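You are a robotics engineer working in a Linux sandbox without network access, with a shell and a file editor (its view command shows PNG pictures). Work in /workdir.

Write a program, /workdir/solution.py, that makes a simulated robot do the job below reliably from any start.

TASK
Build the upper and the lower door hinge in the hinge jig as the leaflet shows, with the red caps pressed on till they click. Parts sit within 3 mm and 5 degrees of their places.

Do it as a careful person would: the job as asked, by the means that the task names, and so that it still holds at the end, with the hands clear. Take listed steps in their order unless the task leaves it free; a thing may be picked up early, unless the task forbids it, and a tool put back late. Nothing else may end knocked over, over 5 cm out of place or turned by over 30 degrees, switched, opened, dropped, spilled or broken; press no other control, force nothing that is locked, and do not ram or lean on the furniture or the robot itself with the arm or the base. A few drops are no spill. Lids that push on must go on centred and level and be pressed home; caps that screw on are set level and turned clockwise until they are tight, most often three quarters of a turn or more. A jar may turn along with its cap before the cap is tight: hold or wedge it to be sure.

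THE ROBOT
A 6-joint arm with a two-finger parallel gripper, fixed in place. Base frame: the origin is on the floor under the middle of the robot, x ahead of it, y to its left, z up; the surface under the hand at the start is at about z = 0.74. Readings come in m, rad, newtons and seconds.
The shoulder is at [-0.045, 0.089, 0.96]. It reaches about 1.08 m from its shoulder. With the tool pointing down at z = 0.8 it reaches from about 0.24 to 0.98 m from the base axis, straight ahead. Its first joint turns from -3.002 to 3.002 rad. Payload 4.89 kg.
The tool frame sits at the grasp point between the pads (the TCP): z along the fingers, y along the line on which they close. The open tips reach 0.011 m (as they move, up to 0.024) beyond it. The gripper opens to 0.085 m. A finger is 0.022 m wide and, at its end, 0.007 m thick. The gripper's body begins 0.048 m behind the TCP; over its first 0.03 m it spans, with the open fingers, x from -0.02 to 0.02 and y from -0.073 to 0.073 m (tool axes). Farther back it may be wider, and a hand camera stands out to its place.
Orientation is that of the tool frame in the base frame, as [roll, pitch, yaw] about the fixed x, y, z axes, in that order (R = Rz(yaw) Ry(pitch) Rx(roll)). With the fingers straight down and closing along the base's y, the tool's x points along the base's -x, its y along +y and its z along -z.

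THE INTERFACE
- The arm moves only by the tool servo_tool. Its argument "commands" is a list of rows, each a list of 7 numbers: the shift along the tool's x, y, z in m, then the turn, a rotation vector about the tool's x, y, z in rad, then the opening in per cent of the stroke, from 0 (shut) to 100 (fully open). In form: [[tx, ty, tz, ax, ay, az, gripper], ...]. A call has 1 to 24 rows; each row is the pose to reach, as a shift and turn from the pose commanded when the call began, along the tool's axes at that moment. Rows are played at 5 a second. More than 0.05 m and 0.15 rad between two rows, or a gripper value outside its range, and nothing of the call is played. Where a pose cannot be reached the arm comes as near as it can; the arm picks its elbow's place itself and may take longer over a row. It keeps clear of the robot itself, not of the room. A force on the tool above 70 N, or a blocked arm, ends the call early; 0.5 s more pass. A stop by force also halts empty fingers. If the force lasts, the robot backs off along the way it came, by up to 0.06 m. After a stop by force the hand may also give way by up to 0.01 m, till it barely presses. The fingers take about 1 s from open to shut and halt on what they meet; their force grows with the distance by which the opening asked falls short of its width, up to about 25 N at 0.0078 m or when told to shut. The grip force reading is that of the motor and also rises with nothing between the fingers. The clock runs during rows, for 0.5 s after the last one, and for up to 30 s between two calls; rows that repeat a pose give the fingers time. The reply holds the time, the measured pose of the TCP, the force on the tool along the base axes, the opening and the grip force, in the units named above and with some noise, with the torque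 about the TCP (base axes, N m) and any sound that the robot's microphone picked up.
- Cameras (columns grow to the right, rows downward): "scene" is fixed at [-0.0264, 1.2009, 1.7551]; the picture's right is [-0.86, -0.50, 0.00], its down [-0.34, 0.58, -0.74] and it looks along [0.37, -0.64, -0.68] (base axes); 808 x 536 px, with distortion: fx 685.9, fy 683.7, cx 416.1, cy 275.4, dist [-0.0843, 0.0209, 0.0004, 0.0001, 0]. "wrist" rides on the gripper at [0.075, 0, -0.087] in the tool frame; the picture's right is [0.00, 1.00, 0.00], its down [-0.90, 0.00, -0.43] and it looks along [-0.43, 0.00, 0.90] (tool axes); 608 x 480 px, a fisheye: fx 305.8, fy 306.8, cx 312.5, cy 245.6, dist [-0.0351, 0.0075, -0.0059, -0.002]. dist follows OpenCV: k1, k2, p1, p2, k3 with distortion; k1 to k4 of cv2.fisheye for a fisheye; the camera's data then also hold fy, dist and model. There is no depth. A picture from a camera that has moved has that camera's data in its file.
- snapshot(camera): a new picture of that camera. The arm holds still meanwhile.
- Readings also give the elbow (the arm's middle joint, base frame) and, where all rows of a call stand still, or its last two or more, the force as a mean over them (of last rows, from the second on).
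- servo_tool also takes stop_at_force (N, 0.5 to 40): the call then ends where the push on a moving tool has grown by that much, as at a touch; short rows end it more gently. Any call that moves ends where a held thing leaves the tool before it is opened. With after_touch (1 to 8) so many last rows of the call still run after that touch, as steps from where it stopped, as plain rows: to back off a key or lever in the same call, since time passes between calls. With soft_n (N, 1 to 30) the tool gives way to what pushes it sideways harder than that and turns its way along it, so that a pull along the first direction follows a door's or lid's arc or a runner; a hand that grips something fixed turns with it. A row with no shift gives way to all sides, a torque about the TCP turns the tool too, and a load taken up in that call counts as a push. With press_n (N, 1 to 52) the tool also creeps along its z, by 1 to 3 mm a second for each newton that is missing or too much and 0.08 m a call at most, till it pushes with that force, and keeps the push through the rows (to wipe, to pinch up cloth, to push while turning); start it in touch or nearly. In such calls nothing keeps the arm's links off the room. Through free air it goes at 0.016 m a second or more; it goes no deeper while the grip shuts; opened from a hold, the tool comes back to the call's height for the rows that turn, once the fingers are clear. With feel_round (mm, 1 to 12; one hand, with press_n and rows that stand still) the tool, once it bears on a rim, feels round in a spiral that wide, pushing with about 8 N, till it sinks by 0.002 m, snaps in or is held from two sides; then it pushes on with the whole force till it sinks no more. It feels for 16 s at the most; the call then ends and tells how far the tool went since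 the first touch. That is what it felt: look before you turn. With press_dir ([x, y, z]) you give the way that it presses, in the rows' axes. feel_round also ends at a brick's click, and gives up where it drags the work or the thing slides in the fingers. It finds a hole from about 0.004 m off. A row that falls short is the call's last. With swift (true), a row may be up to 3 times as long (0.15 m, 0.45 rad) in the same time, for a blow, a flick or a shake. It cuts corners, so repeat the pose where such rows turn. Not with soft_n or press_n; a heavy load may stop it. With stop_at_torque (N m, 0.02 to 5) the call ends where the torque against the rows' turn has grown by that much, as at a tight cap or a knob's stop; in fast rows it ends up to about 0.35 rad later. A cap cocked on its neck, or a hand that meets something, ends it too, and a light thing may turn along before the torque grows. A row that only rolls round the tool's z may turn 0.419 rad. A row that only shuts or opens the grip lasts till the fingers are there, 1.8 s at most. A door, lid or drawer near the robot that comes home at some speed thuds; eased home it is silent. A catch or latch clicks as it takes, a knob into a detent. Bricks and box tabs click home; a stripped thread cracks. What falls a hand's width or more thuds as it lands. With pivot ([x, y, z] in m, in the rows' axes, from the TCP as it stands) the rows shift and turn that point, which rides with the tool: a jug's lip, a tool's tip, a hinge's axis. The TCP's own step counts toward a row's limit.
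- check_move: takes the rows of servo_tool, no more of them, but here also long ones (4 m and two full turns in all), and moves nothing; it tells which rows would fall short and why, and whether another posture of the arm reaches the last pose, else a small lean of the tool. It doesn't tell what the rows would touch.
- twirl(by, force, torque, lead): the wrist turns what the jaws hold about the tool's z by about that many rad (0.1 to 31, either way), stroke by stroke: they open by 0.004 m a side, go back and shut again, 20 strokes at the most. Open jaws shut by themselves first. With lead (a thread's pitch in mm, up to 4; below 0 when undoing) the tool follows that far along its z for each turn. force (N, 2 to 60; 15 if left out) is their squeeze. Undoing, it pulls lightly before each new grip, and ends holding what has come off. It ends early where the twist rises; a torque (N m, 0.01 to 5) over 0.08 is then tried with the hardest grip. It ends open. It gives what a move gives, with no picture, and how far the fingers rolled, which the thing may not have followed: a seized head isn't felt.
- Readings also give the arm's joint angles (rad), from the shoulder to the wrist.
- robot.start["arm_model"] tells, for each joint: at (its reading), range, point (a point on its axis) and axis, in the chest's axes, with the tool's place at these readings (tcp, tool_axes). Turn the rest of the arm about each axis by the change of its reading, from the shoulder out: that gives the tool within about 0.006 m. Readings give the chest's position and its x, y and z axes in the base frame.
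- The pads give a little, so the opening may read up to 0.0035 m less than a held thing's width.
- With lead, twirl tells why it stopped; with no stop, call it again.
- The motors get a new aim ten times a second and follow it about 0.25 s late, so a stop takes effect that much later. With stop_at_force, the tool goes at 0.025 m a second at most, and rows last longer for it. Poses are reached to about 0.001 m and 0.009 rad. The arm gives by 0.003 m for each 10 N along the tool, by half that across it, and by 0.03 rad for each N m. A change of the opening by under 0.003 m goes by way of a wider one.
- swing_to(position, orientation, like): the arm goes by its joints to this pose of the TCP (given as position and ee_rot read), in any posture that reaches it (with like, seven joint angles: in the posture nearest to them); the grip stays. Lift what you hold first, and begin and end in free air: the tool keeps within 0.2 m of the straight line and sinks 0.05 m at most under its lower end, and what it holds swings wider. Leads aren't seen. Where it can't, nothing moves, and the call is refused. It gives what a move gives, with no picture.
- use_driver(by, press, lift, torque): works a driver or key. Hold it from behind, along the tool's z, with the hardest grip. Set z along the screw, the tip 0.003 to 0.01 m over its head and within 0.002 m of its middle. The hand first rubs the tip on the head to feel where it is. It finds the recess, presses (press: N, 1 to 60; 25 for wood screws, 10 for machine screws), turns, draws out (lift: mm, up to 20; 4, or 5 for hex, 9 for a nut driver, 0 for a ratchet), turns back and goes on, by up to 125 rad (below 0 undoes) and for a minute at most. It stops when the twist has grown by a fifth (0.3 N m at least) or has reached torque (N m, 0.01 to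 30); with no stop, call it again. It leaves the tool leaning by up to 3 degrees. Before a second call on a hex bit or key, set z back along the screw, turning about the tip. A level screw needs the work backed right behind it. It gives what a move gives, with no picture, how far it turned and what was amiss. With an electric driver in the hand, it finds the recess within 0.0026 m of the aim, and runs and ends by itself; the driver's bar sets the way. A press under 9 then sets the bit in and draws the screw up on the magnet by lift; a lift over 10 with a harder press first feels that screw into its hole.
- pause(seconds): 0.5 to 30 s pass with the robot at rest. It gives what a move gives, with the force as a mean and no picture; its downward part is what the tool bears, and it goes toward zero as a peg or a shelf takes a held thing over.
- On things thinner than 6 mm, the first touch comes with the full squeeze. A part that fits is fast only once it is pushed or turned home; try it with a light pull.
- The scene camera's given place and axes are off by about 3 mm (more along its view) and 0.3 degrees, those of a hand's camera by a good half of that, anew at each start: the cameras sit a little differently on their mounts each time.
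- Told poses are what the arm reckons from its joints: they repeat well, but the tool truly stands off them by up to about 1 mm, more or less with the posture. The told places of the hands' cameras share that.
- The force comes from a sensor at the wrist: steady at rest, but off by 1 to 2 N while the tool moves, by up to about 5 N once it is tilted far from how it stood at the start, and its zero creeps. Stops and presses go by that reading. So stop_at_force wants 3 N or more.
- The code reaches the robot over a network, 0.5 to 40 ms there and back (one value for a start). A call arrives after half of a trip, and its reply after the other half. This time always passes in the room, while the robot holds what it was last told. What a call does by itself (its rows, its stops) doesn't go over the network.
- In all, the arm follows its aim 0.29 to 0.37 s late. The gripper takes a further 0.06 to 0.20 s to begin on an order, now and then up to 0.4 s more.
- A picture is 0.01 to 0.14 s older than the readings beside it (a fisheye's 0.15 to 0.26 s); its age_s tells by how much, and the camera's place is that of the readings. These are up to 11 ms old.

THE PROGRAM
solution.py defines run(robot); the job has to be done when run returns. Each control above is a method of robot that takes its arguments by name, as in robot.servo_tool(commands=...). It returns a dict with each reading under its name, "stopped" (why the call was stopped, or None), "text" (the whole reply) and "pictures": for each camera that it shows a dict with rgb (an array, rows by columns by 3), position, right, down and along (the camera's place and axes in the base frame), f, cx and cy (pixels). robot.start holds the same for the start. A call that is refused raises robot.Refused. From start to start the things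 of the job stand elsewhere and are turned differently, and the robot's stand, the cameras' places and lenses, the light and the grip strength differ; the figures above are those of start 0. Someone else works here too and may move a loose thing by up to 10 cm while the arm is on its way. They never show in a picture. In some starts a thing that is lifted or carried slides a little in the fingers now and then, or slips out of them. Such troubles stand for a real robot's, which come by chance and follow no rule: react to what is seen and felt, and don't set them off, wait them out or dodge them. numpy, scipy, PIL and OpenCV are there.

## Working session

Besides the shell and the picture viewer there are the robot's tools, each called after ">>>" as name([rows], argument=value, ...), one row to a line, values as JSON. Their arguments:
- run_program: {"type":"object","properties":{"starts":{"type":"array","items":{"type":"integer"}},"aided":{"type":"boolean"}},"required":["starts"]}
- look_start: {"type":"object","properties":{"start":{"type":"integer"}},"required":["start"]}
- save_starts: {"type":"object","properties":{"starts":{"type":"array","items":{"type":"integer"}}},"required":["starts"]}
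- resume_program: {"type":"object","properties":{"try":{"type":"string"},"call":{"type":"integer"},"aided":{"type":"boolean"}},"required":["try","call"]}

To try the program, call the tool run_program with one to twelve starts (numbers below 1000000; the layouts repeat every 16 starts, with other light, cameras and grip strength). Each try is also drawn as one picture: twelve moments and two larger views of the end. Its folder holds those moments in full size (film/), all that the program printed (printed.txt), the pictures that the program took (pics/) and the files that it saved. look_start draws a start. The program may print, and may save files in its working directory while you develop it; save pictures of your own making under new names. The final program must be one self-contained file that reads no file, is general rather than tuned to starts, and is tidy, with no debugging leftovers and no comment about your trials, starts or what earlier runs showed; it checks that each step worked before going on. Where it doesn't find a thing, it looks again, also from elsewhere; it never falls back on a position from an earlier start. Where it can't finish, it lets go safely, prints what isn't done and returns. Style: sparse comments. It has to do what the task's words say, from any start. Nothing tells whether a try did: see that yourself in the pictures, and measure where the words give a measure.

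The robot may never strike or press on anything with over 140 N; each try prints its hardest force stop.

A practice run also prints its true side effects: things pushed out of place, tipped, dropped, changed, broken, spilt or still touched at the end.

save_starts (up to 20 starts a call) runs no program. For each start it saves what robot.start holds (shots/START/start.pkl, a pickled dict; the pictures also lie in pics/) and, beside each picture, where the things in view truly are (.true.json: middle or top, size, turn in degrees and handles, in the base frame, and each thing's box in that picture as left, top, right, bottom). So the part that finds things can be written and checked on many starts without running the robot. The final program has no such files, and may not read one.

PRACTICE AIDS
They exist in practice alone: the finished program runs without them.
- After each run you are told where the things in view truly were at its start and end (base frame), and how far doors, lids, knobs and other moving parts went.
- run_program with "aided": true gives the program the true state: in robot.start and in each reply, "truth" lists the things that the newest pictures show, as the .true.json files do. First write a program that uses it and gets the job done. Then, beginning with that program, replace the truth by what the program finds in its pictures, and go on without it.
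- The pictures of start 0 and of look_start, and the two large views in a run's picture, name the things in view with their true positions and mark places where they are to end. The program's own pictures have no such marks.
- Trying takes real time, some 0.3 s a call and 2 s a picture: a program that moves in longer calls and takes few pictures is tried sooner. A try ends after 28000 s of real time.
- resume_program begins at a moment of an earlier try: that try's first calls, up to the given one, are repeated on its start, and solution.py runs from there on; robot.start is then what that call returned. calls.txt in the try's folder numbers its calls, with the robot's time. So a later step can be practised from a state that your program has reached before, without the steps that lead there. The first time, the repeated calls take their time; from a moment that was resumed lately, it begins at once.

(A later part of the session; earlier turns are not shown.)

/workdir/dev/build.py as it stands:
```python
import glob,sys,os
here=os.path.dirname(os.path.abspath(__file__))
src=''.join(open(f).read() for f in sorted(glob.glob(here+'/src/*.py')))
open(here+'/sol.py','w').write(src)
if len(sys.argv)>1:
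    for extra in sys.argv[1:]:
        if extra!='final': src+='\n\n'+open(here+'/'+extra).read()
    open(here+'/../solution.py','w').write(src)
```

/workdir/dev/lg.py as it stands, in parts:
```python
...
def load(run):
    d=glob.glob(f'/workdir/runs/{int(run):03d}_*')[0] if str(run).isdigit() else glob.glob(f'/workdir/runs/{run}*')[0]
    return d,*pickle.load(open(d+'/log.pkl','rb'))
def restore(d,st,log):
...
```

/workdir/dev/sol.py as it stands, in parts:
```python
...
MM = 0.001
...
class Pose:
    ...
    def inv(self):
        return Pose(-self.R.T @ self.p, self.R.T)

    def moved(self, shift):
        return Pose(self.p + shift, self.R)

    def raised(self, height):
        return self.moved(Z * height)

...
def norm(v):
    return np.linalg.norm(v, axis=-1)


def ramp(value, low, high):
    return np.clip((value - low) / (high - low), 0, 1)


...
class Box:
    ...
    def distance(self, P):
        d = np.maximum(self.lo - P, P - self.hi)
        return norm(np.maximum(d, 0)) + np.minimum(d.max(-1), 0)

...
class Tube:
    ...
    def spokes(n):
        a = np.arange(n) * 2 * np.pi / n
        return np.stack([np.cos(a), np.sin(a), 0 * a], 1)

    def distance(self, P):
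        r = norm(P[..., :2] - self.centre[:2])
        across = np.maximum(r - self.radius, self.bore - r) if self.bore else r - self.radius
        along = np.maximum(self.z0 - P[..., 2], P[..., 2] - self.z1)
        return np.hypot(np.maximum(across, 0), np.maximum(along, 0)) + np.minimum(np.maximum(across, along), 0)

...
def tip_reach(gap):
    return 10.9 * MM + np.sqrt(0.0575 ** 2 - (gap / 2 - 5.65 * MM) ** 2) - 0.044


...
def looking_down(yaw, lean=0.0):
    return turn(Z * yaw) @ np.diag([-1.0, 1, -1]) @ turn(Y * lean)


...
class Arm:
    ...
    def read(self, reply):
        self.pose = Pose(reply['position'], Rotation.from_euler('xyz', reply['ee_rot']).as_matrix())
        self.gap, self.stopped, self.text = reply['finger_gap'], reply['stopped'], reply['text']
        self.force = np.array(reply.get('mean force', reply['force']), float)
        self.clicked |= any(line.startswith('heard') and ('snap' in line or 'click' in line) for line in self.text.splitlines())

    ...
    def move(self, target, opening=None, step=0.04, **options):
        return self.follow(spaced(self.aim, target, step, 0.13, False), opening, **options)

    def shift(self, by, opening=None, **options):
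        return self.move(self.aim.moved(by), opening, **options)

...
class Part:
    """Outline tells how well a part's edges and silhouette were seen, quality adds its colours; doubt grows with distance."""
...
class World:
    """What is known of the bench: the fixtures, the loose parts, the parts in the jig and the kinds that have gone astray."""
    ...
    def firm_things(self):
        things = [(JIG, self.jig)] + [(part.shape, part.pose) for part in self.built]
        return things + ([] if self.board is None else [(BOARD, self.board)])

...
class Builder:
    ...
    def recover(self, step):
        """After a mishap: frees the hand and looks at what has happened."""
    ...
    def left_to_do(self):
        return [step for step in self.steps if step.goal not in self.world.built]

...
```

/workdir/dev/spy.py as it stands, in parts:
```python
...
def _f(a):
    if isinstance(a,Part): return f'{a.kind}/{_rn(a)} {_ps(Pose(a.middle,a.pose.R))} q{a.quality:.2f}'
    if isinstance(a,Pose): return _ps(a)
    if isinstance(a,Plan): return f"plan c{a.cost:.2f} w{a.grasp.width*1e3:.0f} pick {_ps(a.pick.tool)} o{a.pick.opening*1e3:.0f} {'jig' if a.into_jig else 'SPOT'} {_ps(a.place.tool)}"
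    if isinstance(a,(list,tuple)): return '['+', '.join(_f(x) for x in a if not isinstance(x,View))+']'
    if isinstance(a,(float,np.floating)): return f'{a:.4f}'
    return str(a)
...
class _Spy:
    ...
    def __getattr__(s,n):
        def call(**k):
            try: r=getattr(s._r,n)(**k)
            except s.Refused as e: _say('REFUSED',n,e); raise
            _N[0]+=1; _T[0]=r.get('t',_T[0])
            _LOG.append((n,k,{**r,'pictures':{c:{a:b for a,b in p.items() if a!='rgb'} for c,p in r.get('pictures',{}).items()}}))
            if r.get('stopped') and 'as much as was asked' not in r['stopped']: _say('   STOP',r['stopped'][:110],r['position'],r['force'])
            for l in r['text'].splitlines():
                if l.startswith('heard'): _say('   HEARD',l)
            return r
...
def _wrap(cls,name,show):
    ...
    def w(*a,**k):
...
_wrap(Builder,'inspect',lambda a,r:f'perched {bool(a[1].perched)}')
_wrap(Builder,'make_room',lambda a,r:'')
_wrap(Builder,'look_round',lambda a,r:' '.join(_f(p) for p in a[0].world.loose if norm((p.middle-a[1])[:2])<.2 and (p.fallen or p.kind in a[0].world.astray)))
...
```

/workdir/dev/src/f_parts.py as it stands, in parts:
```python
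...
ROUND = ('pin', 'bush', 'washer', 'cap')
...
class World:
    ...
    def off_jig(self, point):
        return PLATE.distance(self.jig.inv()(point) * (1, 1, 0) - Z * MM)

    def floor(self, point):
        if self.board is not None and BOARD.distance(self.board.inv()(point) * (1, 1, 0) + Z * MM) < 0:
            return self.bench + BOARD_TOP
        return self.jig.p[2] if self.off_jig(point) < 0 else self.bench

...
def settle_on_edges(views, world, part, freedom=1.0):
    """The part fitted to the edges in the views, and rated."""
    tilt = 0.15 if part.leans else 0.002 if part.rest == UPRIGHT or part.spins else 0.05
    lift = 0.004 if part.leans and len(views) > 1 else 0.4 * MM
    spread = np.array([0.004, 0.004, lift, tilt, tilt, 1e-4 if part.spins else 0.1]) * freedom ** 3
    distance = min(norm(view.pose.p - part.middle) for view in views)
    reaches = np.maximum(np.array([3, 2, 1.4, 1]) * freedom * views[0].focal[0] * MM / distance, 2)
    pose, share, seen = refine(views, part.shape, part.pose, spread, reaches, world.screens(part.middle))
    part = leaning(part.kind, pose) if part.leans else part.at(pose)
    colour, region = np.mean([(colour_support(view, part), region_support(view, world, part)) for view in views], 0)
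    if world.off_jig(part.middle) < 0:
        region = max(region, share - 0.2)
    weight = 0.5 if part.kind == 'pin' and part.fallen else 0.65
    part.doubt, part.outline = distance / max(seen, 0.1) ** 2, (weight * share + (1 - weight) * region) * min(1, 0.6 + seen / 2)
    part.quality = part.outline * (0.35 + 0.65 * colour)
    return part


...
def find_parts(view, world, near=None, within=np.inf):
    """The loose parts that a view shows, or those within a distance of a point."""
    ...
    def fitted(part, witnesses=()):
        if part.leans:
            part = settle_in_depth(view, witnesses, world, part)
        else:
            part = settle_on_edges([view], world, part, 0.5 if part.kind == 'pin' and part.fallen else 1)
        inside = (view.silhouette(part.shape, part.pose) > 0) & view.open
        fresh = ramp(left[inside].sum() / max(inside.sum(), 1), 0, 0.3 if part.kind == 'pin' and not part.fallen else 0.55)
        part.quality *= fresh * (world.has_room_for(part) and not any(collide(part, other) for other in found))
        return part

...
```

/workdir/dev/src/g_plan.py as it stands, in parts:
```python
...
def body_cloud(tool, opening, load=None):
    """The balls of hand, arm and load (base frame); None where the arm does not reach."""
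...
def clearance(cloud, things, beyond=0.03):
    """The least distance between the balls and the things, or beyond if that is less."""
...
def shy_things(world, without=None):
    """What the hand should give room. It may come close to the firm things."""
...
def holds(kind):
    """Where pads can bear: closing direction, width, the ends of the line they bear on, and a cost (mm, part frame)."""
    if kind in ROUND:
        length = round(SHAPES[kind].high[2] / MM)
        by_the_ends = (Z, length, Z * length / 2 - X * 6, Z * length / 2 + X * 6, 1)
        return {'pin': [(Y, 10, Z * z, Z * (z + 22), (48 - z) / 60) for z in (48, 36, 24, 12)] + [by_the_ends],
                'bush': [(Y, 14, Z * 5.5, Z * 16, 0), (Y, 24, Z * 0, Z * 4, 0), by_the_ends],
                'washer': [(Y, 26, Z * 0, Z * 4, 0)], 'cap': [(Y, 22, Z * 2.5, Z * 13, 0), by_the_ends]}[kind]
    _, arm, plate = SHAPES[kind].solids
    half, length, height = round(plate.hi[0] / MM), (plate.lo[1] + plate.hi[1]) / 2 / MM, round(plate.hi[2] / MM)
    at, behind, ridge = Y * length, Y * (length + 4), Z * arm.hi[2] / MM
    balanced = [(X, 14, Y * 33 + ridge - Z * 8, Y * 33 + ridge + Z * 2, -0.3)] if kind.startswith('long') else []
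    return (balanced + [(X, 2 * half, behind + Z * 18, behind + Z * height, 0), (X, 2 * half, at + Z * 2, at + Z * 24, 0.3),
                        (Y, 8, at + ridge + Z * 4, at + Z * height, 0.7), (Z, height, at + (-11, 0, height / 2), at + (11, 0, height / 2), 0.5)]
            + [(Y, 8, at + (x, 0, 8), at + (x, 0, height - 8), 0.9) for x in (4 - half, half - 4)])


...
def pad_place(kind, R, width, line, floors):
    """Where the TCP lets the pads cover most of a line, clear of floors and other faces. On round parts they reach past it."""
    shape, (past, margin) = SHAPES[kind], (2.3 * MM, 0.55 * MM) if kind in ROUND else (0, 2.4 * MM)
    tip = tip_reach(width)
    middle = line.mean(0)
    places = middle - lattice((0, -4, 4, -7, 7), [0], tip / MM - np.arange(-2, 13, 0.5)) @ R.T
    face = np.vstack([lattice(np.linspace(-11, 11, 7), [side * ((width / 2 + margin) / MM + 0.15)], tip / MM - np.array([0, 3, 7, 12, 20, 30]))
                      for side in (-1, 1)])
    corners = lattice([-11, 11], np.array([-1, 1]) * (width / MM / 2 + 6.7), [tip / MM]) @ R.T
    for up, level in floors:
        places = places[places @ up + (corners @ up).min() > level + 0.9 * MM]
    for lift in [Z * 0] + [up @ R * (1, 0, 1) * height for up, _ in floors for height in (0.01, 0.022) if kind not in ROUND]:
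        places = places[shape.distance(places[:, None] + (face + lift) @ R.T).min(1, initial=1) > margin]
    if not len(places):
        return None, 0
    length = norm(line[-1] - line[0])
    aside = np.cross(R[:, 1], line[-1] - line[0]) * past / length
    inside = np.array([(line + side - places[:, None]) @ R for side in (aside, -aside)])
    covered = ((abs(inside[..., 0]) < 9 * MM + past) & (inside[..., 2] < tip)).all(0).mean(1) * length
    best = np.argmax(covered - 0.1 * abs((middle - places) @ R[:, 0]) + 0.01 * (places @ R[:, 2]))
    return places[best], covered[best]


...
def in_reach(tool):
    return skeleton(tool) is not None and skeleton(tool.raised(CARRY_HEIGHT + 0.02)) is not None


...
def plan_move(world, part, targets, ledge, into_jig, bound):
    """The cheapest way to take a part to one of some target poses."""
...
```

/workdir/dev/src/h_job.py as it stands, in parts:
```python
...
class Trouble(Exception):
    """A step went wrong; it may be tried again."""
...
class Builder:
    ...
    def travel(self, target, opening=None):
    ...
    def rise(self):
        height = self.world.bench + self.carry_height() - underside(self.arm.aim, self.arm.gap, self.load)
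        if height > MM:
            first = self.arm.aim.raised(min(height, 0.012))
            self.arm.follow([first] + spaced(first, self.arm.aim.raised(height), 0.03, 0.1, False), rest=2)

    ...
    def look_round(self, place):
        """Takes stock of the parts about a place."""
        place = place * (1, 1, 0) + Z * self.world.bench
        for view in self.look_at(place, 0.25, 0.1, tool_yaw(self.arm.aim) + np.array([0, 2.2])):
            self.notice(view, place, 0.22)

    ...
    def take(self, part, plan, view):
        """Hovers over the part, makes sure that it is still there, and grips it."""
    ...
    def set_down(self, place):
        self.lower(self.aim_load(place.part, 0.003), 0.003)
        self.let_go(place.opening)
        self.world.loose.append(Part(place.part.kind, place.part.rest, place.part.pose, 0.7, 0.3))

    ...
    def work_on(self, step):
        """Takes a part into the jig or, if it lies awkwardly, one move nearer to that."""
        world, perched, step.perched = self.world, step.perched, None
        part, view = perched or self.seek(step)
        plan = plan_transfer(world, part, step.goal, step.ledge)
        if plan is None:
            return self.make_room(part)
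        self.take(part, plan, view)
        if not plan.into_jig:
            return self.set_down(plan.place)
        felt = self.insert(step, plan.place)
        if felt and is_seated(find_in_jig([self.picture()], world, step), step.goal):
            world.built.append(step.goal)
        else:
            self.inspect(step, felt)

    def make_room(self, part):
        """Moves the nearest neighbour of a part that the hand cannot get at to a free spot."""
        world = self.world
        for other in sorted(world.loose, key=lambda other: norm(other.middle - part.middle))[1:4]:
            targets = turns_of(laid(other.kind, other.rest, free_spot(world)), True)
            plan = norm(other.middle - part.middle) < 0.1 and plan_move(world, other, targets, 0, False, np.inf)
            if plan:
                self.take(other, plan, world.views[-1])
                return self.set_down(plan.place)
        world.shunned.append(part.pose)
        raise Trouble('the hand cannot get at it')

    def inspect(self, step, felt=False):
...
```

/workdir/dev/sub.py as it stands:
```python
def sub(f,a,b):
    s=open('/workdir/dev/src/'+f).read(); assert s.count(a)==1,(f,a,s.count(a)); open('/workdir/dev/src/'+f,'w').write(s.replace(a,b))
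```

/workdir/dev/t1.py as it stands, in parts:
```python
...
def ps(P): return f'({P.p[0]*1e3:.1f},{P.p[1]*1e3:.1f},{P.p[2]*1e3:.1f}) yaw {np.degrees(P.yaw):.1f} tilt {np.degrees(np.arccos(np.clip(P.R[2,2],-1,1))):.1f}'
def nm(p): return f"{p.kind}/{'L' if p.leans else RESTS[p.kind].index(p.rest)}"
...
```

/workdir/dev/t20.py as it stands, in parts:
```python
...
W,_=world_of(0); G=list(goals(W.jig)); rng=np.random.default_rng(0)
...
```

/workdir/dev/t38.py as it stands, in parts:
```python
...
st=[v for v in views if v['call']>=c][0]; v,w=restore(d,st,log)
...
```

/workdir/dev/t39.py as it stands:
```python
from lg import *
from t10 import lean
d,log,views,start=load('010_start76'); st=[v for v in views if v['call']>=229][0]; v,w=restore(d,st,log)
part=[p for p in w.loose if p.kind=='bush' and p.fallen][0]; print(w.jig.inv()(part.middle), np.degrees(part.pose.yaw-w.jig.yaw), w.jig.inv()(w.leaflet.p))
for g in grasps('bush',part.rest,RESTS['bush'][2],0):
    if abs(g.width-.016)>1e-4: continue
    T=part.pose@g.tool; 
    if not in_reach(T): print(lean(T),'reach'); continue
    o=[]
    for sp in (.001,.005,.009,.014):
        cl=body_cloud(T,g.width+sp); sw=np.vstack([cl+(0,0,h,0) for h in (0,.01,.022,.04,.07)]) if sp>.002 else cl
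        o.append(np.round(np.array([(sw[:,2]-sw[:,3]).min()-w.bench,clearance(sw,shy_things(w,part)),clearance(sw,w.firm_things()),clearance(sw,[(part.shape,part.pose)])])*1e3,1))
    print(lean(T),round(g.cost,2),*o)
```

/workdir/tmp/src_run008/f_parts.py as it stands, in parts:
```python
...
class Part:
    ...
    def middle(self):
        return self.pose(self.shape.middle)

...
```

```bash
cd /workdir/dev; python - <<'E'
from sub import sub
sub('g_plan.py','''        by_the_ends = (Z, length, Z * length / 2 - X * 6, Z * length / 2 + X * 6, 1)
''','''        by_the_ends = [(Z, length, np.array([-6, y, length / 2]), np.array([6, y, length / 2]), 1 + abs(y) / 20) for y in (0, -7, 7)]
''')
sub('g_plan.py','''(48, 36, 24, 12)] + [by_the_ends],''','''(48, 36, 24, 12)] + by_the_ends,''')
sub('g_plan.py','''(Y, 24, Z * 0, Z * 4, 0), by_the_ends],''','''(Y, 24, Z * 0, Z * 4, 0)] + by_the_ends,''')
sub('g_plan.py','''(Y, 22, Z * 2.5, Z * 13, 0), by_the_ends]}''','''(Y, 22, Z * 2.5, Z * 13, 0)] + by_the_ends}''')
open('src/g_plan.py','a').write('''

def plan_push(world, part):
    """Two poses between which the shut fingertips push a part to where it has more room, or None."""
    things, points = world.firm_things() + shy_things(world, part), part.pose(part.shape.points[::3])
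    room = lambda shift: np.min([shape.distance(pose.inv()(points + shift)) for shape, pose in things], 0)
    ways = [way for way in Tube.spokes(16) if all(room(way * t).min() > min(room(0).min(), 0) - MM for t in (0.006, 0.015, 0.03))]
    for way in sorted(ways, key=lambda way: -np.minimum(room(way * 0.03), 0.04).mean()):
        heading = np.arctan2(way[1], way[0])
        for height, quarter in itertools.product(np.arange(part.bottom + 0.003, points[:, 2].max() - 0.004, 0.003), (1, 3, 0, 2)):
            over = Pose((*part.middle[:2], height + tip_reach(0)), looking_down(heading + quarter * np.pi / 2))
            if not in_reach(over):
                continue
            cloud = body_cloud(over, 0)
            swept = lambda back: np.vstack([cloud + (*(Z * up - way * back), 0) for up in (0, 0.01, 0.025, 0.05)])
            back = next((back for back in np.arange(0.008, 0.09, 0.004) if clearance(swept(back), [(part.shape, part.pose)]) > 0.003), 0)
            if back > 0.008 and all(clearance(swept(back - t), things, 0.003) > 0.002 for t in np.linspace(0, 0.03, 5)):
                return over.moved(-way * back), over.moved(way * (0.03 - back))
    return None
''')
sub('h_job.py','''        if plan is None:
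            return self.make_room(part)
''','''        if (plan is None or plan.pick.cost > 3) and self.make_room(part):
            return
        if plan is None:
            world.shunned.append(part.pose)
            raise Trouble('the hand cannot get at it')
''')
sub('h_job.py','''        """Moves the nearest neighbour of a part that the hand cannot get at to a free spot."""
        world = self.world
''','''        """Where the hand cannot get at a part, takes a neighbour away or pushes the part clear; tells whether it did."""
        world, arm = self.world, self.arm
''')
sub('h_job.py','''            plan = norm(other.middle - part.middle) < 0.1 and plan_move(world, other, targets, 0, False, np.inf)
            if plan:
                self.take(other, plan, world.views[-1])
                return self.set_down(plan.place)
        world.shunned.append(part.pose)
        raise Trouble('the hand cannot get at it')
''','''            close = norm(other.middle - part.middle) < other.shape.radius + part.shape.radius + 0.025
            plan = close and plan_move(world, other, targets, 0, False, np.inf)
            if plan:
                self.take(other, plan, world.views[-1])
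                self.set_down(plan.place)
                return True
        push = plan_push(world, part)
        if push:
            self.travel(push[0].raised(0.05), 0)
            if arm.move(push[0], stop_at_force=5):
                arm.move(push[1], stop_at_force=5)
                arm.shift((push[0].p - push[1].p) / 8)
            self.rise()
            world.astray.add(part.kind)
            world.views = []
            world.loose.remove(part)
            self.look_round(part.middle)
        return bool(push)
''')
E
python build.py; cat > t40.py <<'E'
from lg import *
import time
for run,c,kind in (('010_start76',229,'bush'),('010_start68',91,'short bracket'),('010_start70',129,'pin')):
    d,log,views,start=load(run); st=[v for v in views if v['call']>=c][0]; v,w=restore(d,st,log)
    part=[p for p in w.loose if p.kind==kind and p.fallen][0]; t=time.time(); r=plan_push(w,part); J=w.jig.inv()
    print(run,(J(part.middle)*1e3).round(),r and [ps(J@x) for x in r],time.time()-t)
E
python t40.py & python t38.py 010_start76 229; wait
```

```text
010_start76 [ -5. 101.  -4.] ['(-5.0,81.3,28.0) yaw 0.2 tilt 180.0', '(-5.1,111.3,28.0) yaw 0.2 tilt 180.0'] 0.5241763591766357
010_start68 [-61. -44.   4.] ['(-92.0,-13.0,30.1) yaw -134.9 tilt 179.9', '(-70.7,-34.2,30.1) yaw -134.9 tilt 179.9'] 5.215657711029053
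010_start70 [101. -74.  -6.] None 1.5555052757263184
bush of the lower hinge bush/2 (683.3,219.8,752.5) yaw -77.0 tilt 111.5
none
```

```bash
cd /workdir/dev; python t39.py | grep -v reach | head -12
```

```text
[-0.00510165  0.10130035 -0.00446428] 13.179461533031908 [ 0.12817903  0.21826703 -0.01408401]
21 1.65 [ 1.2 30.  -1.7  0.5] [ 0.6 30.  -2.1 -0.2] [ 0.  30.  -2.5  0.8] [-0.5 30.  -3.1  3.4]
23 1.97 [ 1.3 30.  -2.3  0.5] [ 0.7 30.  -2.9  1.3] [ 0.1 30.  -3.5  1.7] [-0.5 30.  -4.1  3.8]
23 1.97 [ 1.3 30.  -1.1  0.5] [ 0.7 30.  -1.5  1.3] [ 0.1 30.  -1.9  1.7] [-0.5 30.  -2.3  3.8]
21 2.0 [ 1.2 30.   5.   0.5] [ 0.6 30.   4.4 -0.2] [ 0.  30.   4.   0.8] [-0.6 30.   3.4  3.4]
21 2.0 [ 1.2 30.  -6.7  0.5] [ 0.6 30.  -6.7 -0.2] [ 0.  30.  -6.9  0.8] [-0.5 30.  -7.   3.4]
26 2.1 [ 1.2 30.   1.9  0.5] [ 0.6 30.   1.3  0.6] [ 0.1 30.   0.8  1.2] [-0.5 30.   0.1  3.5]
26 2.1 [ 1.2 30.  -6.6  0.5] [ 0.6 30.  -6.8  0.6] [ 0.1 30.  -6.6  1.2] [-0.5 30.  -6.8  3.5]
23 2.32 [ 1.3 30.   3.4  0.5] [ 0.7 30.   2.8  0.3] [ 0.1 30.   2.3  1. ] [-0.5 30.   1.7  3.4]
23 2.32 [ 1.3 30.   5.7  0.5] [ 0.6 30.   5.3  2.2] [ 0.1 30.   4.9  2.6] [-0.5 30.   4.4  4.4]
23 2.32 [ 1.3 30.  -6.6  0.5] [ 0.7 30.  -7.   2.2] [ 0.1 30.  -6.9  2.6] [-0.5 30.  -6.9  4.4]
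23 2.32 [ 1.3 30.  -6.6  0.5] [ 0.7 30.  -6.8  0.3] [ 0.1 30.  -6.5  1. ] [-0.5 30.  -6.9  3.4]
```

```bash
cd /workdir/dev; python - <<'E'
from sub import sub
sub('g_plan.py','''(width / MM / 2 + 6.7), [tip / MM])''','''(width / MM / 2 + 11), [tip / MM])''')
E
python build.py; python t38.py 010_start76 229 & python t20.py 4 12 | cut -c1-200; wait
cat > resume.py <<'E'
import pickle as _pk2
_FROM={}
for _l in open('/workdir/dev/resume.txt'):
    _r,_c=_l.split(); _log,_views,_=_pk2.load(open(f'/workdir/runs/{_r}/log.pkl','rb')); _c=int(_c)
    _FROM[_r]=(np.array(_log[_c-1][2]['position']),[v for v in _views if v['call']>=_c][0]); del _log,_views
_survey0=Builder.survey
def _bearings(b):
    p=np.array(b.robot.start['position']); _,st=min(_FROM.values(),key=lambda f:norm(f[0]-p)); W=st['world']
    w=b.world=World(Pose(*W['jig'])); w.astray=set(W['astray']); w.board=Pose(*W['board']); w.leaflet=Pose(*W['leaflet'])
    w.loose=[Part(a,r,Pose(p,R),q,di) for a,r,p,R,q,di in W['loose']]; b.mount=Pose(*st['mount']); b.tint=st['tint']
    def once():
        del b.survey; w.built=[s.goal for s in b.steps[:len(W['built'])]]; b.surveys=1; b.recover(b.left_to_do()[0])
    b.survey=once
Builder.get_bearings=_bearings
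E
python - <<'E'
s=open('/workdir/dev/spy.py').read()
s=s.replace('''        def call(**k):
''','''        def call(**k):
            if _tm.process_time()>1300: raise SystemError('CPU LIMIT')
''').replace("_wrap(Builder,'make_room',lambda a,r:'')","_wrap(Builder,'make_room',lambda a,r:r)\n_wrap(None,'plan_push',lambda a,r:_f(r))")
open('/workdir/dev/spy.py','w').write(s)
E
printf '010_start76 225\n010_start68 87\n' > resume.txt; python build.py spy.py resume.py; sed -n 222,228p ../runs/010_start76/calls.txt | cut -c1-100
```

```text
bush of the   0  0s  J(0,0,w14)  J(0,0,w14)  J(0,0,w14)
bush of the   1  4s  2(38,30,w24)L(37,34,w24)0>J(0,0,w14)  2(38,30,w24)L(37,34,w24)0>J(0,0,w14)  2(38,30,w24)L(37,34,w24)0>J(0,0,w14)
bush of the   2  2s  L(37,34,w24)0>J(0,0,w14)  L(37,34,w24)0>J(0,0,w14)  L(30,42,w24)0>J(0,0,w14)
bush of the   3  3s  2(7,8,w14)L(37,34,w24)0>J(0,0,w14)  J(60,37,w14)  2(7,8,w14)L(37,34,w24)0>J(0,0,w14)
cap of the u  0  1s  J(0,0,w22)  J(0,0,w22)  J(0,0,w22)
cap of the u  1  7s  2(53,38,w22)J(38,52,w22)  2(53,38,w22)J(38,52,w22)  2(53,38,w22)J(38,52,w22)
cap of the u  2  3s  J(30,60,w22)  J(38,52,w22)  J(30,60,w22)
bush of the lower hinge bush/2 (683.3,219.8,752.5) yaw -77.0 tilt 111.5
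c5.46 pick c0.02 w16 o30 l21/23 bush/2 [686.5 237.  771.3] 5s
c6.96 pick c1.52 w16 o30 l21/23 bush/2 [686.5 237.  771.3] 13s
c7.74 pick c1.16 w16 o25 l36/37 bush/2 [692.8 239.3 773.3] 14s
222 490.7 s servo_tool
223 490.7 s snapshot
224 495.4 s servo_tool
225 495.4 s snapshot
226 499.5 s servo_tool
227 499.5 s snapshot
228 518.6 s servo_tool
```

```bash
cd /workdir/dev; sed -i 's/_FROM\[_r\]=/_FROM[_r,_c]=/' resume.py; cat >> resume.py <<'E'
_todo0=Builder.left_to_do
def _todo1(b):
    left=_todo0(b); b._n=getattr(b,'_n',None) or (len(b.world.built) if 'survey' not in b.__dict__ else None)
    if b._n is not None and len(b.world.built)>b._n: raise SystemError('STEP DONE')
    return left
Builder.left_to_do=_todo1
E
printf '010_start76 225\n010_start68 87\n010_start76 315\n' > resume.txt; python build.py spy.py resume.py
```

```text
(no output)
```

>>> resume_program(try="010_start68", call=87, aided=true)

```text
start 68: the program crashed; ended at 210 s after 0 calls; force stops 0; side effects: none; picture: runs/011_start68/film.png
truly, at the start (base frame, m): hinge pin middle [0.541, 0.422, 0.777], turned 46.0 degrees; short hinge bracket middle [0.543, 0.017, 0.76], turned 103.0 degrees; short hinge leaf middle [0.772, 0.302, 0.758], turned 48.0 degrees; flanged bush middle [0.602, 0.698, 0.758], turned 143.0 degrees; flanged bush middle [0.611, 0.564, 0.758], turned -89.0 degrees; nylon washer middle [0.675, 0.669, 0.761], turned -89.0 degrees; hinge pin middle [0.673, 0.749, 0.777], turned -57.0 degrees; long hinge bracket middle [0.55, -0.117, 0.76], turned 95.0 degrees; long hinge leaf middle [0.471, 0.278, 0.758], turned -38.0 degrees; flanged bush middle [0.473, 0.511, 0.748], turned 21.0 degrees; flanged bush middle [0.611, 0.513, 0.758], turned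 -89.0 degrees; nylon washer middle [0.675, 0.617, 0.761], turned -89.0 degrees; red locking cap middle [0.75, 0.623, 0.758], turned 109.0 degrees; red locking cap middle [0.515, 0.582, 0.748], turned -49.0 degrees
truly, at the end (base frame, m): hinge pin middle [0.63, 0.39, 0.791], turned 47.0 degrees; short hinge bracket middle [0.585, 0.383, 0.759], turned -80.0 degrees; short hinge leaf middle [0.772, 0.302, 0.758], turned 48.0 degrees; flanged bush middle [0.602, 0.698, 0.758], turned 143.0 degrees; flanged bush middle [0.611, 0.564, 0.758], turned -89.0 degrees; nylon washer middle [0.675, 0.669, 0.761], turned -89.0 degrees; hinge pin middle [0.63, 0.255, 0.791], turned -87.0 degrees; long hinge bracket middle [0.55, -0.117, 0.76], turned 95.0 degrees; long hinge leaf middle [0.471, 0.278, 0.758], turned -38.0 degrees; flanged bush middle [0.473, 0.511, 0.748], turned 21.0 degrees; flanged bush middle [0.611, 0.513, 0.758], turned -89.0 degrees; nylon washer middle [0.675, 0.617, 0.761], turned -89.0 degrees; red locking cap middle [0.75, 0.623, 0.758], turned 109.0 degrees; red locking cap middle [0.515, 0.582, 0.748], turned -49.0 degrees; peg board middle [0.675, 0.591, 0.753], turned -89.0 degrees; leaflet middle [0.946, 0.242, 0.873], turned -97.0 degrees
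Traceback (most recent call last):
  File "solution.py", line 2015, in <module>
    _FROM[_r,_c]=(np.array(_log[_c-1][2]['position']),[v for v in _views if v['call']>=_c][0]); del _log,_views
                           ~~~~~~~~~~~~~^^^^^^^^^^^^
KeyError: 'position'
```

```bash
cd /workdir/dev; printf '010_start76 224\n010_start68 86\n010_start76 314\n' > resume.txt; python build.py spy.py resume.py; cd ..; python -c "import solution; print(len(solution._FROM))"
```

```text
3
```

>>> resume_program(try="010_start68", call=86, aided=true)

```text
start 68: the program ran to its end; ended at 992 s after 183 calls; force stops 0; side effects: none; picture: runs/012_start68/film.png
truly, at the start (base frame, m): hinge pin middle [0.541, 0.422, 0.777], turned 46.0 degrees; short hinge bracket middle [0.543, 0.017, 0.76], turned 103.0 degrees; short hinge leaf middle [0.772, 0.302, 0.758], turned 48.0 degrees; flanged bush middle [0.602, 0.698, 0.758], turned 143.0 degrees; flanged bush middle [0.611, 0.564, 0.758], turned -89.0 degrees; nylon washer middle [0.675, 0.669, 0.761], turned -89.0 degrees; hinge pin middle [0.673, 0.749, 0.777], turned -57.0 degrees; long hinge bracket middle [0.55, -0.117, 0.76], turned 95.0 degrees; long hinge leaf middle [0.471, 0.278, 0.758], turned -38.0 degrees; flanged bush middle [0.473, 0.511, 0.748], turned 21.0 degrees; flanged bush middle [0.611, 0.513, 0.758], turned -89.0 degrees; nylon washer middle [0.675, 0.617, 0.761], turned -89.0 degrees; red locking cap middle [0.75, 0.623, 0.758], turned 109.0 degrees; red locking cap middle [0.515, 0.582, 0.748], turned -49.0 degrees
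truly, at the end (base frame, m): hinge pin middle [0.63, 0.39, 0.791], turned 47.0 degrees; short hinge bracket middle [0.645, 0.391, 0.78], turned -91.0 degrees; short hinge leaf middle [0.772, 0.302, 0.758], turned 48.0 degrees; flanged bush middle [0.602, 0.698, 0.758], turned 143.0 degrees; flanged bush middle [0.611, 0.564, 0.758], turned -89.0 degrees; nylon washer middle [0.675, 0.669, 0.761], turned -89.0 degrees; hinge pin middle [0.63, 0.255, 0.791], turned -87.0 degrees; long hinge bracket middle [0.55, -0.117, 0.76], turned 95.0 degrees; long hinge leaf middle [0.471, 0.278, 0.758], turned -38.0 degrees; flanged bush middle [0.473, 0.511, 0.748], turned 21.0 degrees; flanged bush middle [0.611, 0.513, 0.758], turned -89.0 degrees; nylon washer middle [0.675, 0.617, 0.761], turned -89.0 degrees; red locking cap middle [0.75, 0.623, 0.758], turned 109.0 degrees; red locking cap middle [0.515, 0.582, 0.748], turned -49.0 degrees; peg board middle [0.675, 0.591, 0.753], turned -89.0 degrees; leaflet middle [0.946, 0.242, 0.873], turned -97.0 degrees
```

```bash
cd /workdir; grep -v "find_board\|find_leaflet\|^ *$" runs/012_start68/printed.txt | cut -c1-200 | head -90
```

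```text
[  4   216s] find_in_jig pin upper: [0.6 0.3 0.2] seated ERR [ 0.1 -0.4  0.4] tilt -0 
[  4   216s] find_in_jig pin lower: [-0.9  0.8  0.8] seated ERR [ 0.3 -0.4  0.6] tilt -0 
[  4   216s] find_in_jig bracket upper: None ERR [-59.7  -7.4 -20. ] tilt 177 yaw 10 
[  4   216s] inspect perched False <9.6s>
[  8   235s] look_round short bracket/L (585.6,383.1,758.6) y-78.5 t175.4 q0.63 <44.5s>
[  8   235s] recover RECOVERED <54.1s>
[ 14   296s] look_round pin/1 (561.0,381.6,747.4) y-79.7 t95.3 q0.55 <44.1s>
[ 26   341s] survey bush/0 bush/0 bush/1 bush/1 cap/0 cap/0 longbra/0 longlea/0 shortbr/L shortle/0 washer/0 washer/0 <89.5s>
[ 32   409s] look_round pin/1 (556.8,384.0,747.5) y100.8 t95.2 q0.54 <63.7s>
[ 44   461s] survey bush/0 bush/1 bush/1 bush/0 cap/0 cap/0 longbra/0 longlea/0 pin/1 shortbr/0 shortle/0 washer/0 washer/0 <34.8s>
[ 50   503s] look_round  <7.1s>
[ 50   503s] TROUBLE in seek it is nowhere to be seen
[ 54   517s] find_in_jig pin upper: [ 0.8  0.6 -0.1] seated ERR [ 0.1 -0.4  0.4] tilt -0 
[ 54   517s] find_in_jig pin lower: [-0.4 -1.1 -1.8] seated ERR [ 0.3 -0.4  0.6] tilt -0 
[ 54   517s] find_in_jig bracket upper: None ERR [-59.7  -7.4 -20. ] tilt 177 yaw 10 
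[ 54   517s] inspect perched False <10.1s>
[ 58   533s] look_round  <3.7s>
[ 58   533s] recover RECOVERED <13.8s>
[ 70   556s] survey bush/1 bush/0 bush/1 bush/0 cap/0 cap/0 longbra/0 longlea/0 shortle/0 washer/0 washer/0 <84.3s>
[ 82   604s] survey bush/1 bush/1 bush/0 bush/0 cap/0 cap/0 longbra/0 longlea/0 shortbr/L shortle/0 washer/0 washer/0 <30.4s>
[ 89   673s] look_round  <65.4s>
[ 89   673s] TROUBLE in seek it is nowhere to be seen
[ 93   711s] find_in_jig pin upper: [ 0.   0.5 -1.6] seated ERR [ 0.1 -0.4  0.4] tilt -0 
[ 93   711s] find_in_jig pin lower: [-0.8  0.7 -0.1] seated ERR [ 0.3 -0.4  0.6] tilt -0 
[ 93   711s] find_in_jig bracket upper: None ERR [-59.7  -7.4 -20. ] tilt 177 yaw 10 
[ 93   711s] inspect perched False <10.2s>
[ 98   731s] look_round short bracket/L (584.9,385.0,755.6) y-79.4 t176.8 q0.60 <77.4s>
[ 98   731s] recover RECOVERED <87.7s>
[101   767s] seek short bracket/L (585.3,383.7,757.9) y-79.8 t176.2 q0.63 ERR [-0.3 -0.7  1.1] tilt 1 yaw -0 <3.1s>
[107   799s] take plan c7.57 w56 pick (552.1,377.7,760.6) y-169.8 t179.8 o70 SPOT (338.5,398.3,762.9) y180.0 t162.4 gap 56.0 
[109   802s] in hand [-0.4  0.   0.6] -1.0deg q0.56 ERR [-0.1 -0.   1. ] tilt -2 yaw -0
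[111   805s] lower short -0.2 off [-0.2  0.1] f[-0.9 -1.2 -3. ] 
[113   808s] work_on NOT YET <23.7s>
[116   814s] seek short bracket/1 (369.1,398.8,750.2) y-89.6 t158.9 q0.76 ERR [-0.1 -0.8  0.8] tilt -1 yaw -0 <3.4s>
[123   839s] take plan c6.89 w56 pick (359.5,398.5,769.5) y-178.8 t127.8 o70 SPOT (346.1,404.6,762.7) y165.0 t139.7 gap 56.0 
[125   843s] in hand [-0.2  0.  -0.3] 0.8deg q0.59 ERR [ 0.8 -0.1  0.9] tilt 0 yaw 0
[127   846s] lower short 0.2 off [-0.4 -0. ] f[ 1.2  2.8 -1.1] 
[129   850s] work_on NOT YET <11.9s>
[132   856s] seek short bracket/2 (357.5,402.3,768.4) y-106.2 t89.8 q0.88 ERR [ 0.5 -0.3  0.6] tilt 0 yaw 0 <3.2s>
[138   875s] take plan c3.85 w56 pick (360.7,401.3,763.0) y-16.2 t142.7 o70 SPOT (364.5,398.3,762.6) y180.0 t127.5 gap 56.0 
[141   882s] in hand [-0.3  0.   0.7] 0.1deg q0.56 ERR [-0.  -0.7  1.2] tilt 1 yaw 0
[144   886s] lower short -0.0 off [-0.2 -0.1] f[-2.2 -4.6 -4.5] 
[146   889s] work_on NOT YET <8.7s>
[148   892s] seek short bracket/0 (368.9,398.1,759.5) y90.4 t0.0 q0.80 ERR [ 1.1 -0.1  0.5] tilt -0 yaw -0 
[155   906s] take plan c0.17 w56 pick (339.7,397.9,776.0) y0.4 t180.0 o70 jig (673.9,390.4,795.5) y179.9 t179.9 gap 56.0 
[156   912s]    STOP stopped in row 21: the held thing left the tool; the commanded pose is now the measured one [0.534, 0.4354, 0.8655] [-0.6, 0.2, 0.3]
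[156   912s] TROUBLE in confirm_load it slipped from the fingers
[161   922s] find_in_jig pin upper: [ 0.1 -0.2 -0.7] seated ERR [ 0.1 -0.4  0.4] tilt -0 
[161   922s] find_in_jig pin lower: [-0.4  1.1 -0.1] seated ERR [ 0.3 -0.4  0.6] tilt -0 
[161   922s] find_in_jig bracket upper: None ERR [-167.7   25.6  -19. ] tilt -0 yaw 54 
[161   922s] inspect perched False <5.3s>
[165   936s] look_round short bracket/0 (476.7,415.8,759.2) y-35.6 t0.1 q0.81 <3.2s>
[165   936s] recover RECOVERED <8.5s>
[167   944s] seek short bracket/0 (477.1,415.7,759.6) y-34.8 t0.1 q0.70 ERR [-0.1  0.3  0.4] tilt -0 yaw -1 <18.4s>
[174   976s] take plan c0.05 w56 pick (493.7,439.7,776.1) y-124.8 t179.9 o70 jig (673.9,390.4,795.5) y179.9 t179.9 gap 56.0 
[176   980s] in hand [0.1 0.  0.4] -0.3deg q0.50 ERR [ 0.7 -0.1  0.9] tilt -0 yaw -1
[179   987s] lower short 0.1 off [-0.3  0.1] f[-0.7  0.2 -1.5] 
[182   990s] find_in_jig bracket upper: [0.1 0.3 0.1] seated ERR [0.3 0.6 1. ] tilt -0 yaw -1 
[182   990s] work_on === DONE bracket of the upper hinge <19.5s>
Traceback (most recent call last):
  File "solution.py", line 2003, in run
    try: _run(_Spy(robot))
         ~~~~^^^^^^^^^^^^^
  File "solution.py", line 1917, in run
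    builder.build()
    ~~~~~~~~~~~~~^^
  File "solution.py", line 1885, in build
    while self.left_to_do():
          ~~~~~~~~~~~~~~~^^
  File "solution.py", line 2028, in _todo1
    if b._n is not None and len(b.world.built)>b._n: raise SystemError('STEP DONE')
                                                     ^^^^^^^^^^^^^^^^^^^^^^^^^^^^^^
SystemError: STEP DONE
[183   992s] cpu 735 rss 274
```

```bash
cd /workdir/dev; python - <<'E'
from lg import *
d,log,views,start=load('012_start68'); print([(v['call'],v['by']) for v in views if v['call']<35])
E
ls ../runs/012_start68/pics | head -6; python t21.py 012_start68 10 0.585 0.383 0.05 | cut -c1-170 | sed 's/np.float64//g' | grep -v "bush\|cap/\|washer" | head -30
```

```text
[(2, 'look_at'), (4, 'look_at'), (6, 'look_at'), (8, 'look_at'), (10, 'look_at'), (12, 'look_at'), (14, 'look_at'), (16, 'look_at'), (18, 'look_at'), (20, 'look_at'), (22, 'look_at'), (24, 'look_at'), (26, 'look_at'), (28, 'look_at'), (30, 'look_at'), (32, 'look_at'), (34, 'look_at')]
111_wrist.json
111_wrist.png
113_wrist.json
113_wrist.png
116_wrist.json
116_wrist.png
blob [223. 107.] 1255 [('pin/0', (0.21), 0)] [ 0.2   0.14 -0.67 -0.1 ]
blob [223. 107.] 1255 [('short bracket/L', (0.31), 11), ('short bracket/L', (0.29), 2), ('short bracket/L', (0.29), -80), ('short bracket/L'
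    fit pin/0 (559.4,394.4,776.5) yaw -0.0 tilt 0.0 q0.32 out0.32 col1.00 reg0.39
    fit pin/1 (566.9,375.0,747.5) yaw 100.4 tilt 95.1 q0.49 out0.49 col1.00 reg0.60
    fit short bracket/1 (584.7,381.1,749.6) yaw -83.9 tilt 160.1 q0.35 out0.35 col1.00 reg0.27
    fit short bracket/3 (583.0,371.2,759.3) yaw 87.6 tilt 86.8 q0.33 out0.33 col1.00 reg0.29
    fit short bracket/L (585.9,383.3,756.1) yaw -79.4 tilt 174.2 q0.55 out0.55 col1.00 reg0.37
    fit short bracket/L (586.0,383.3,755.9) yaw -79.3 tilt 174.2 q0.56 out0.56 col1.00 reg0.37
    fit short bracket/L (611.3,390.0,782.5) yaw 12.3 tilt 108.1 q0.34 out0.45 col0.63 reg0.32
    fit short bracket/L (611.6,390.1,782.6) yaw 12.7 tilt 108.1 q0.32 out0.44 col0.57 reg0.33
    fit short bracket/L (605.5,376.3,771.5) yaw -1.9 tilt 53.7 q0.31 out0.33 col0.90 reg0.32
    fit short bracket/L (604.5,376.7,771.9) yaw -3.0 tilt 53.3 q0.33 out0.36 col0.90 reg0.32
    fit short bracket/L (584.7,384.4,759.0) yaw -79.3 tilt 177.0 q0.58 out0.58 col1.00 reg0.38
    fit short bracket/L (584.7,384.4,758.9) yaw -79.3 tilt 176.9 q0.58 out0.58 col1.00 reg0.38
    fit short bracket/L (589.4,383.4,770.2) yaw 98.0 tilt 16.5 q0.43 out0.43 col1.00 reg0.41
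    fit short bracket/L (589.4,383.3,770.5) yaw 98.9 tilt 15.6 q0.45 out0.45 col1.00 reg0.41
    fit short bracket/L (602.3,390.6,784.1) yaw 22.2 tilt 108.0 q0.38 out0.44 col0.77 reg0.25
    fit short bracket/L (602.3,390.6,784.1) yaw 22.3 tilt 108.0 q0.38 out0.45 col0.77 reg0.25
blob [183. 162.] 748 [] [ 0.24  0.13 -1.92 -0.53]
blob [183. 162.] 748 [] [ 0.24  0.13 -1.92 -0.53]
    fit short bracket/L (585.9,383.3,756.1) yaw -79.4 tilt 174.2 q0.55 out0.55 col1.00 reg0.37
    fit short bracket/L (586.0,383.3,755.9) yaw -79.3 tilt 174.2 q0.56 out0.56 col1.00 reg0.37
```

View /workdir/tmp/a.png

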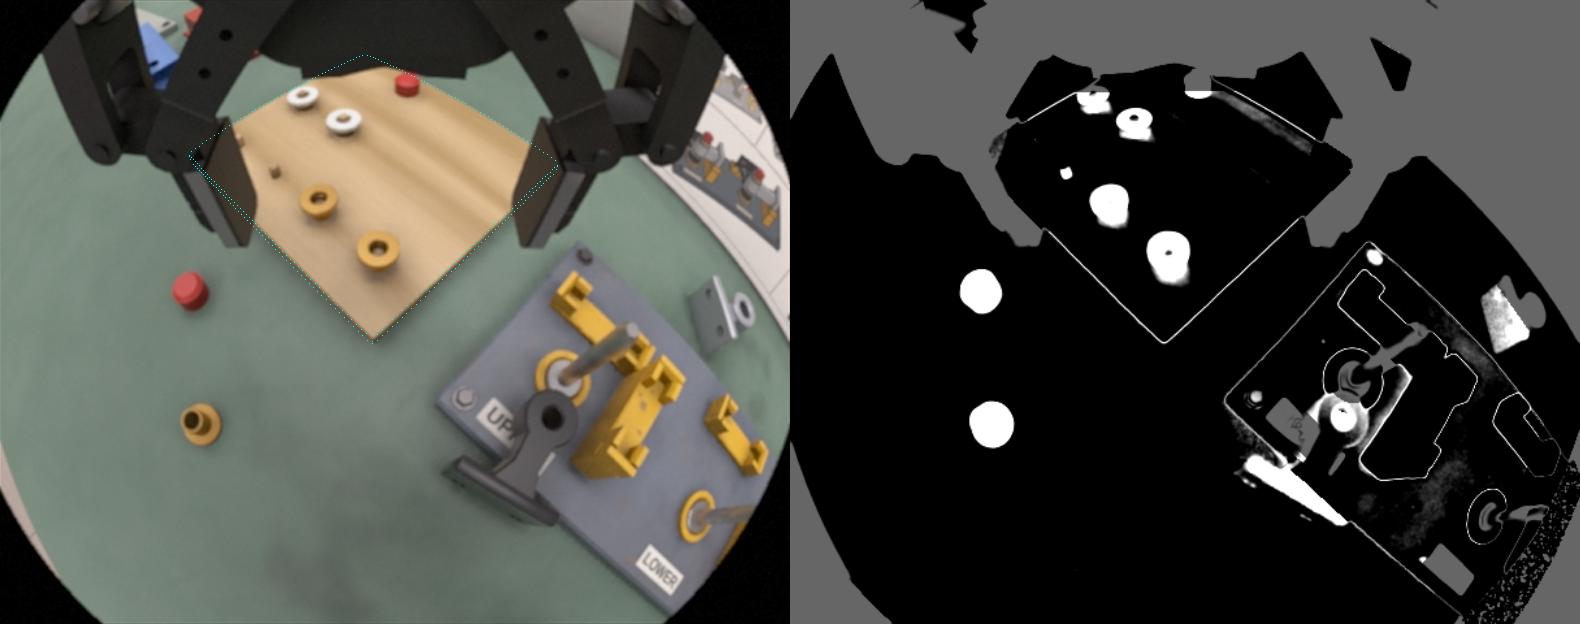

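```bash
cd /workdir/dev; python - <<'E'
from sub import sub
sub('f_parts.py','''    if world.off_jig(part.middle) < 0:
        region = max(region, share - 0.2)
''','''    if world.camouflages(part):
        region = max(region, share - 0.05)
''')
sub('f_parts.py','''    def floor(self, point):''','''    def camouflages(self, part):
        """The hinge halves are nearly the grey of the jig's plate, so only their edges show well on it."""
        return part.kind not in ROUND and bool(self.astray) and self.off_jig(part.middle) < 0.015

    def floor(self, point):''')
sub('f_parts.py','''0, 0.3 if part.kind == 'pin' and not part.fallen else 0.55)''','''0, 0.28 if faint else 0.55)''')
sub('f_parts.py','''        fresh = ramp(''','''        faint = part.kind == 'pin' and not part.fallen or world.camouflages(part)
        fresh = ramp(''')
E
python build.py; cat > t41.py <<'E'
"""t41.py RUN x y calls..: what find_parts gives near a place, from scratch"""
from lg import *
import time
d,log,views,start=load(sys.argv[1]); near=np.array([float(sys.argv[2]),float(sys.argv[3]),.75])
for c in map(int,sys.argv[4:]):
    st=[v for v in views if v['call']==c][0]; v,w=restore(d,st,log); w.loose=[p for p in w.loose if not p.leans]
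    w.views=[restore(d,s,log)[0] for s in [s for s in views if s['call']<c and s['by']=='look_at'][-4:]]
    t=time.time(); F=find_parts(v,w,near,.04); print(c,f'{time.time()-t:.0f}s d{norm(v.pose.p-near):.2f}',' | '.join(f'{nm(p)} {ps(Pose(p.middle,p.pose.R))} q{p.quality:.2f}' for p in F),flush=True)
E
python t41.py 012_start68 .585 .383 4 6 8 10 12 14 28 30 32 > /workdir/tmp/o3.txt & python t41.py 010_start76 .609 .195 309 311 313 315 319 321 323 325 327; wait; cat /workdir/tmp/o3.txt
```

```text
309 1s d0.24 short leaf/0 (608.3,191.6,771.6) yaw -31.6 tilt 0.0 q0.54
311 1s d0.24 short leaf/1 (609.5,194.6,766.9) yaw 147.7 tilt 169.7 q0.69
313 1s d0.25 short leaf/1 (609.5,194.5,767.3) yaw 147.7 tilt 168.8 q0.73
315 1s d0.24 short leaf/1 (609.1,194.8,767.1) yaw 147.9 tilt 169.3 q0.72
319 0s d0.35 
321 20s d0.25 short leaf/1 (609.7,195.5,767.8) yaw 148.7 tilt 167.6 q0.67
323 0s d0.28 
325 0s d0.30 
327 21s d0.28 short leaf/1 (609.2,194.3,767.1) yaw 147.6 tilt 169.6 q0.71
4 3s d0.26 
6 21s d0.26 short bracket/L (585.3,383.2,758.2) yaw -79.9 tilt 176.6 q0.68
8 21s d0.27 short bracket/L (585.6,383.1,758.6) yaw -78.5 tilt 175.4 q0.70
10 21s d0.21 short bracket/L (585.2,383.6,758.1) yaw -79.7 tilt 177.3 q0.67
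12 22s d0.24 short bracket/L (585.2,383.9,757.8) yaw -80.0 tilt 177.4 q0.67
14 22s d0.24 short bracket/L (586.4,384.0,757.7) yaw -80.2 tilt 179.2 q0.59
28 20s d0.21 short bracket/L (585.5,384.0,757.6) yaw -79.5 tilt 176.6 q0.65
30 38s d0.24 pin/1 (561.2,379.9,747.5) yaw 100.2 tilt 95.2 q0.56 | short bracket/0 (586.2,384.1,773.6) yaw 100.4 tilt 0.0 q0.56
32 22s d0.24 short bracket/L (585.4,383.9,757.9) yaw -79.4 tilt 176.3 q0.63
```

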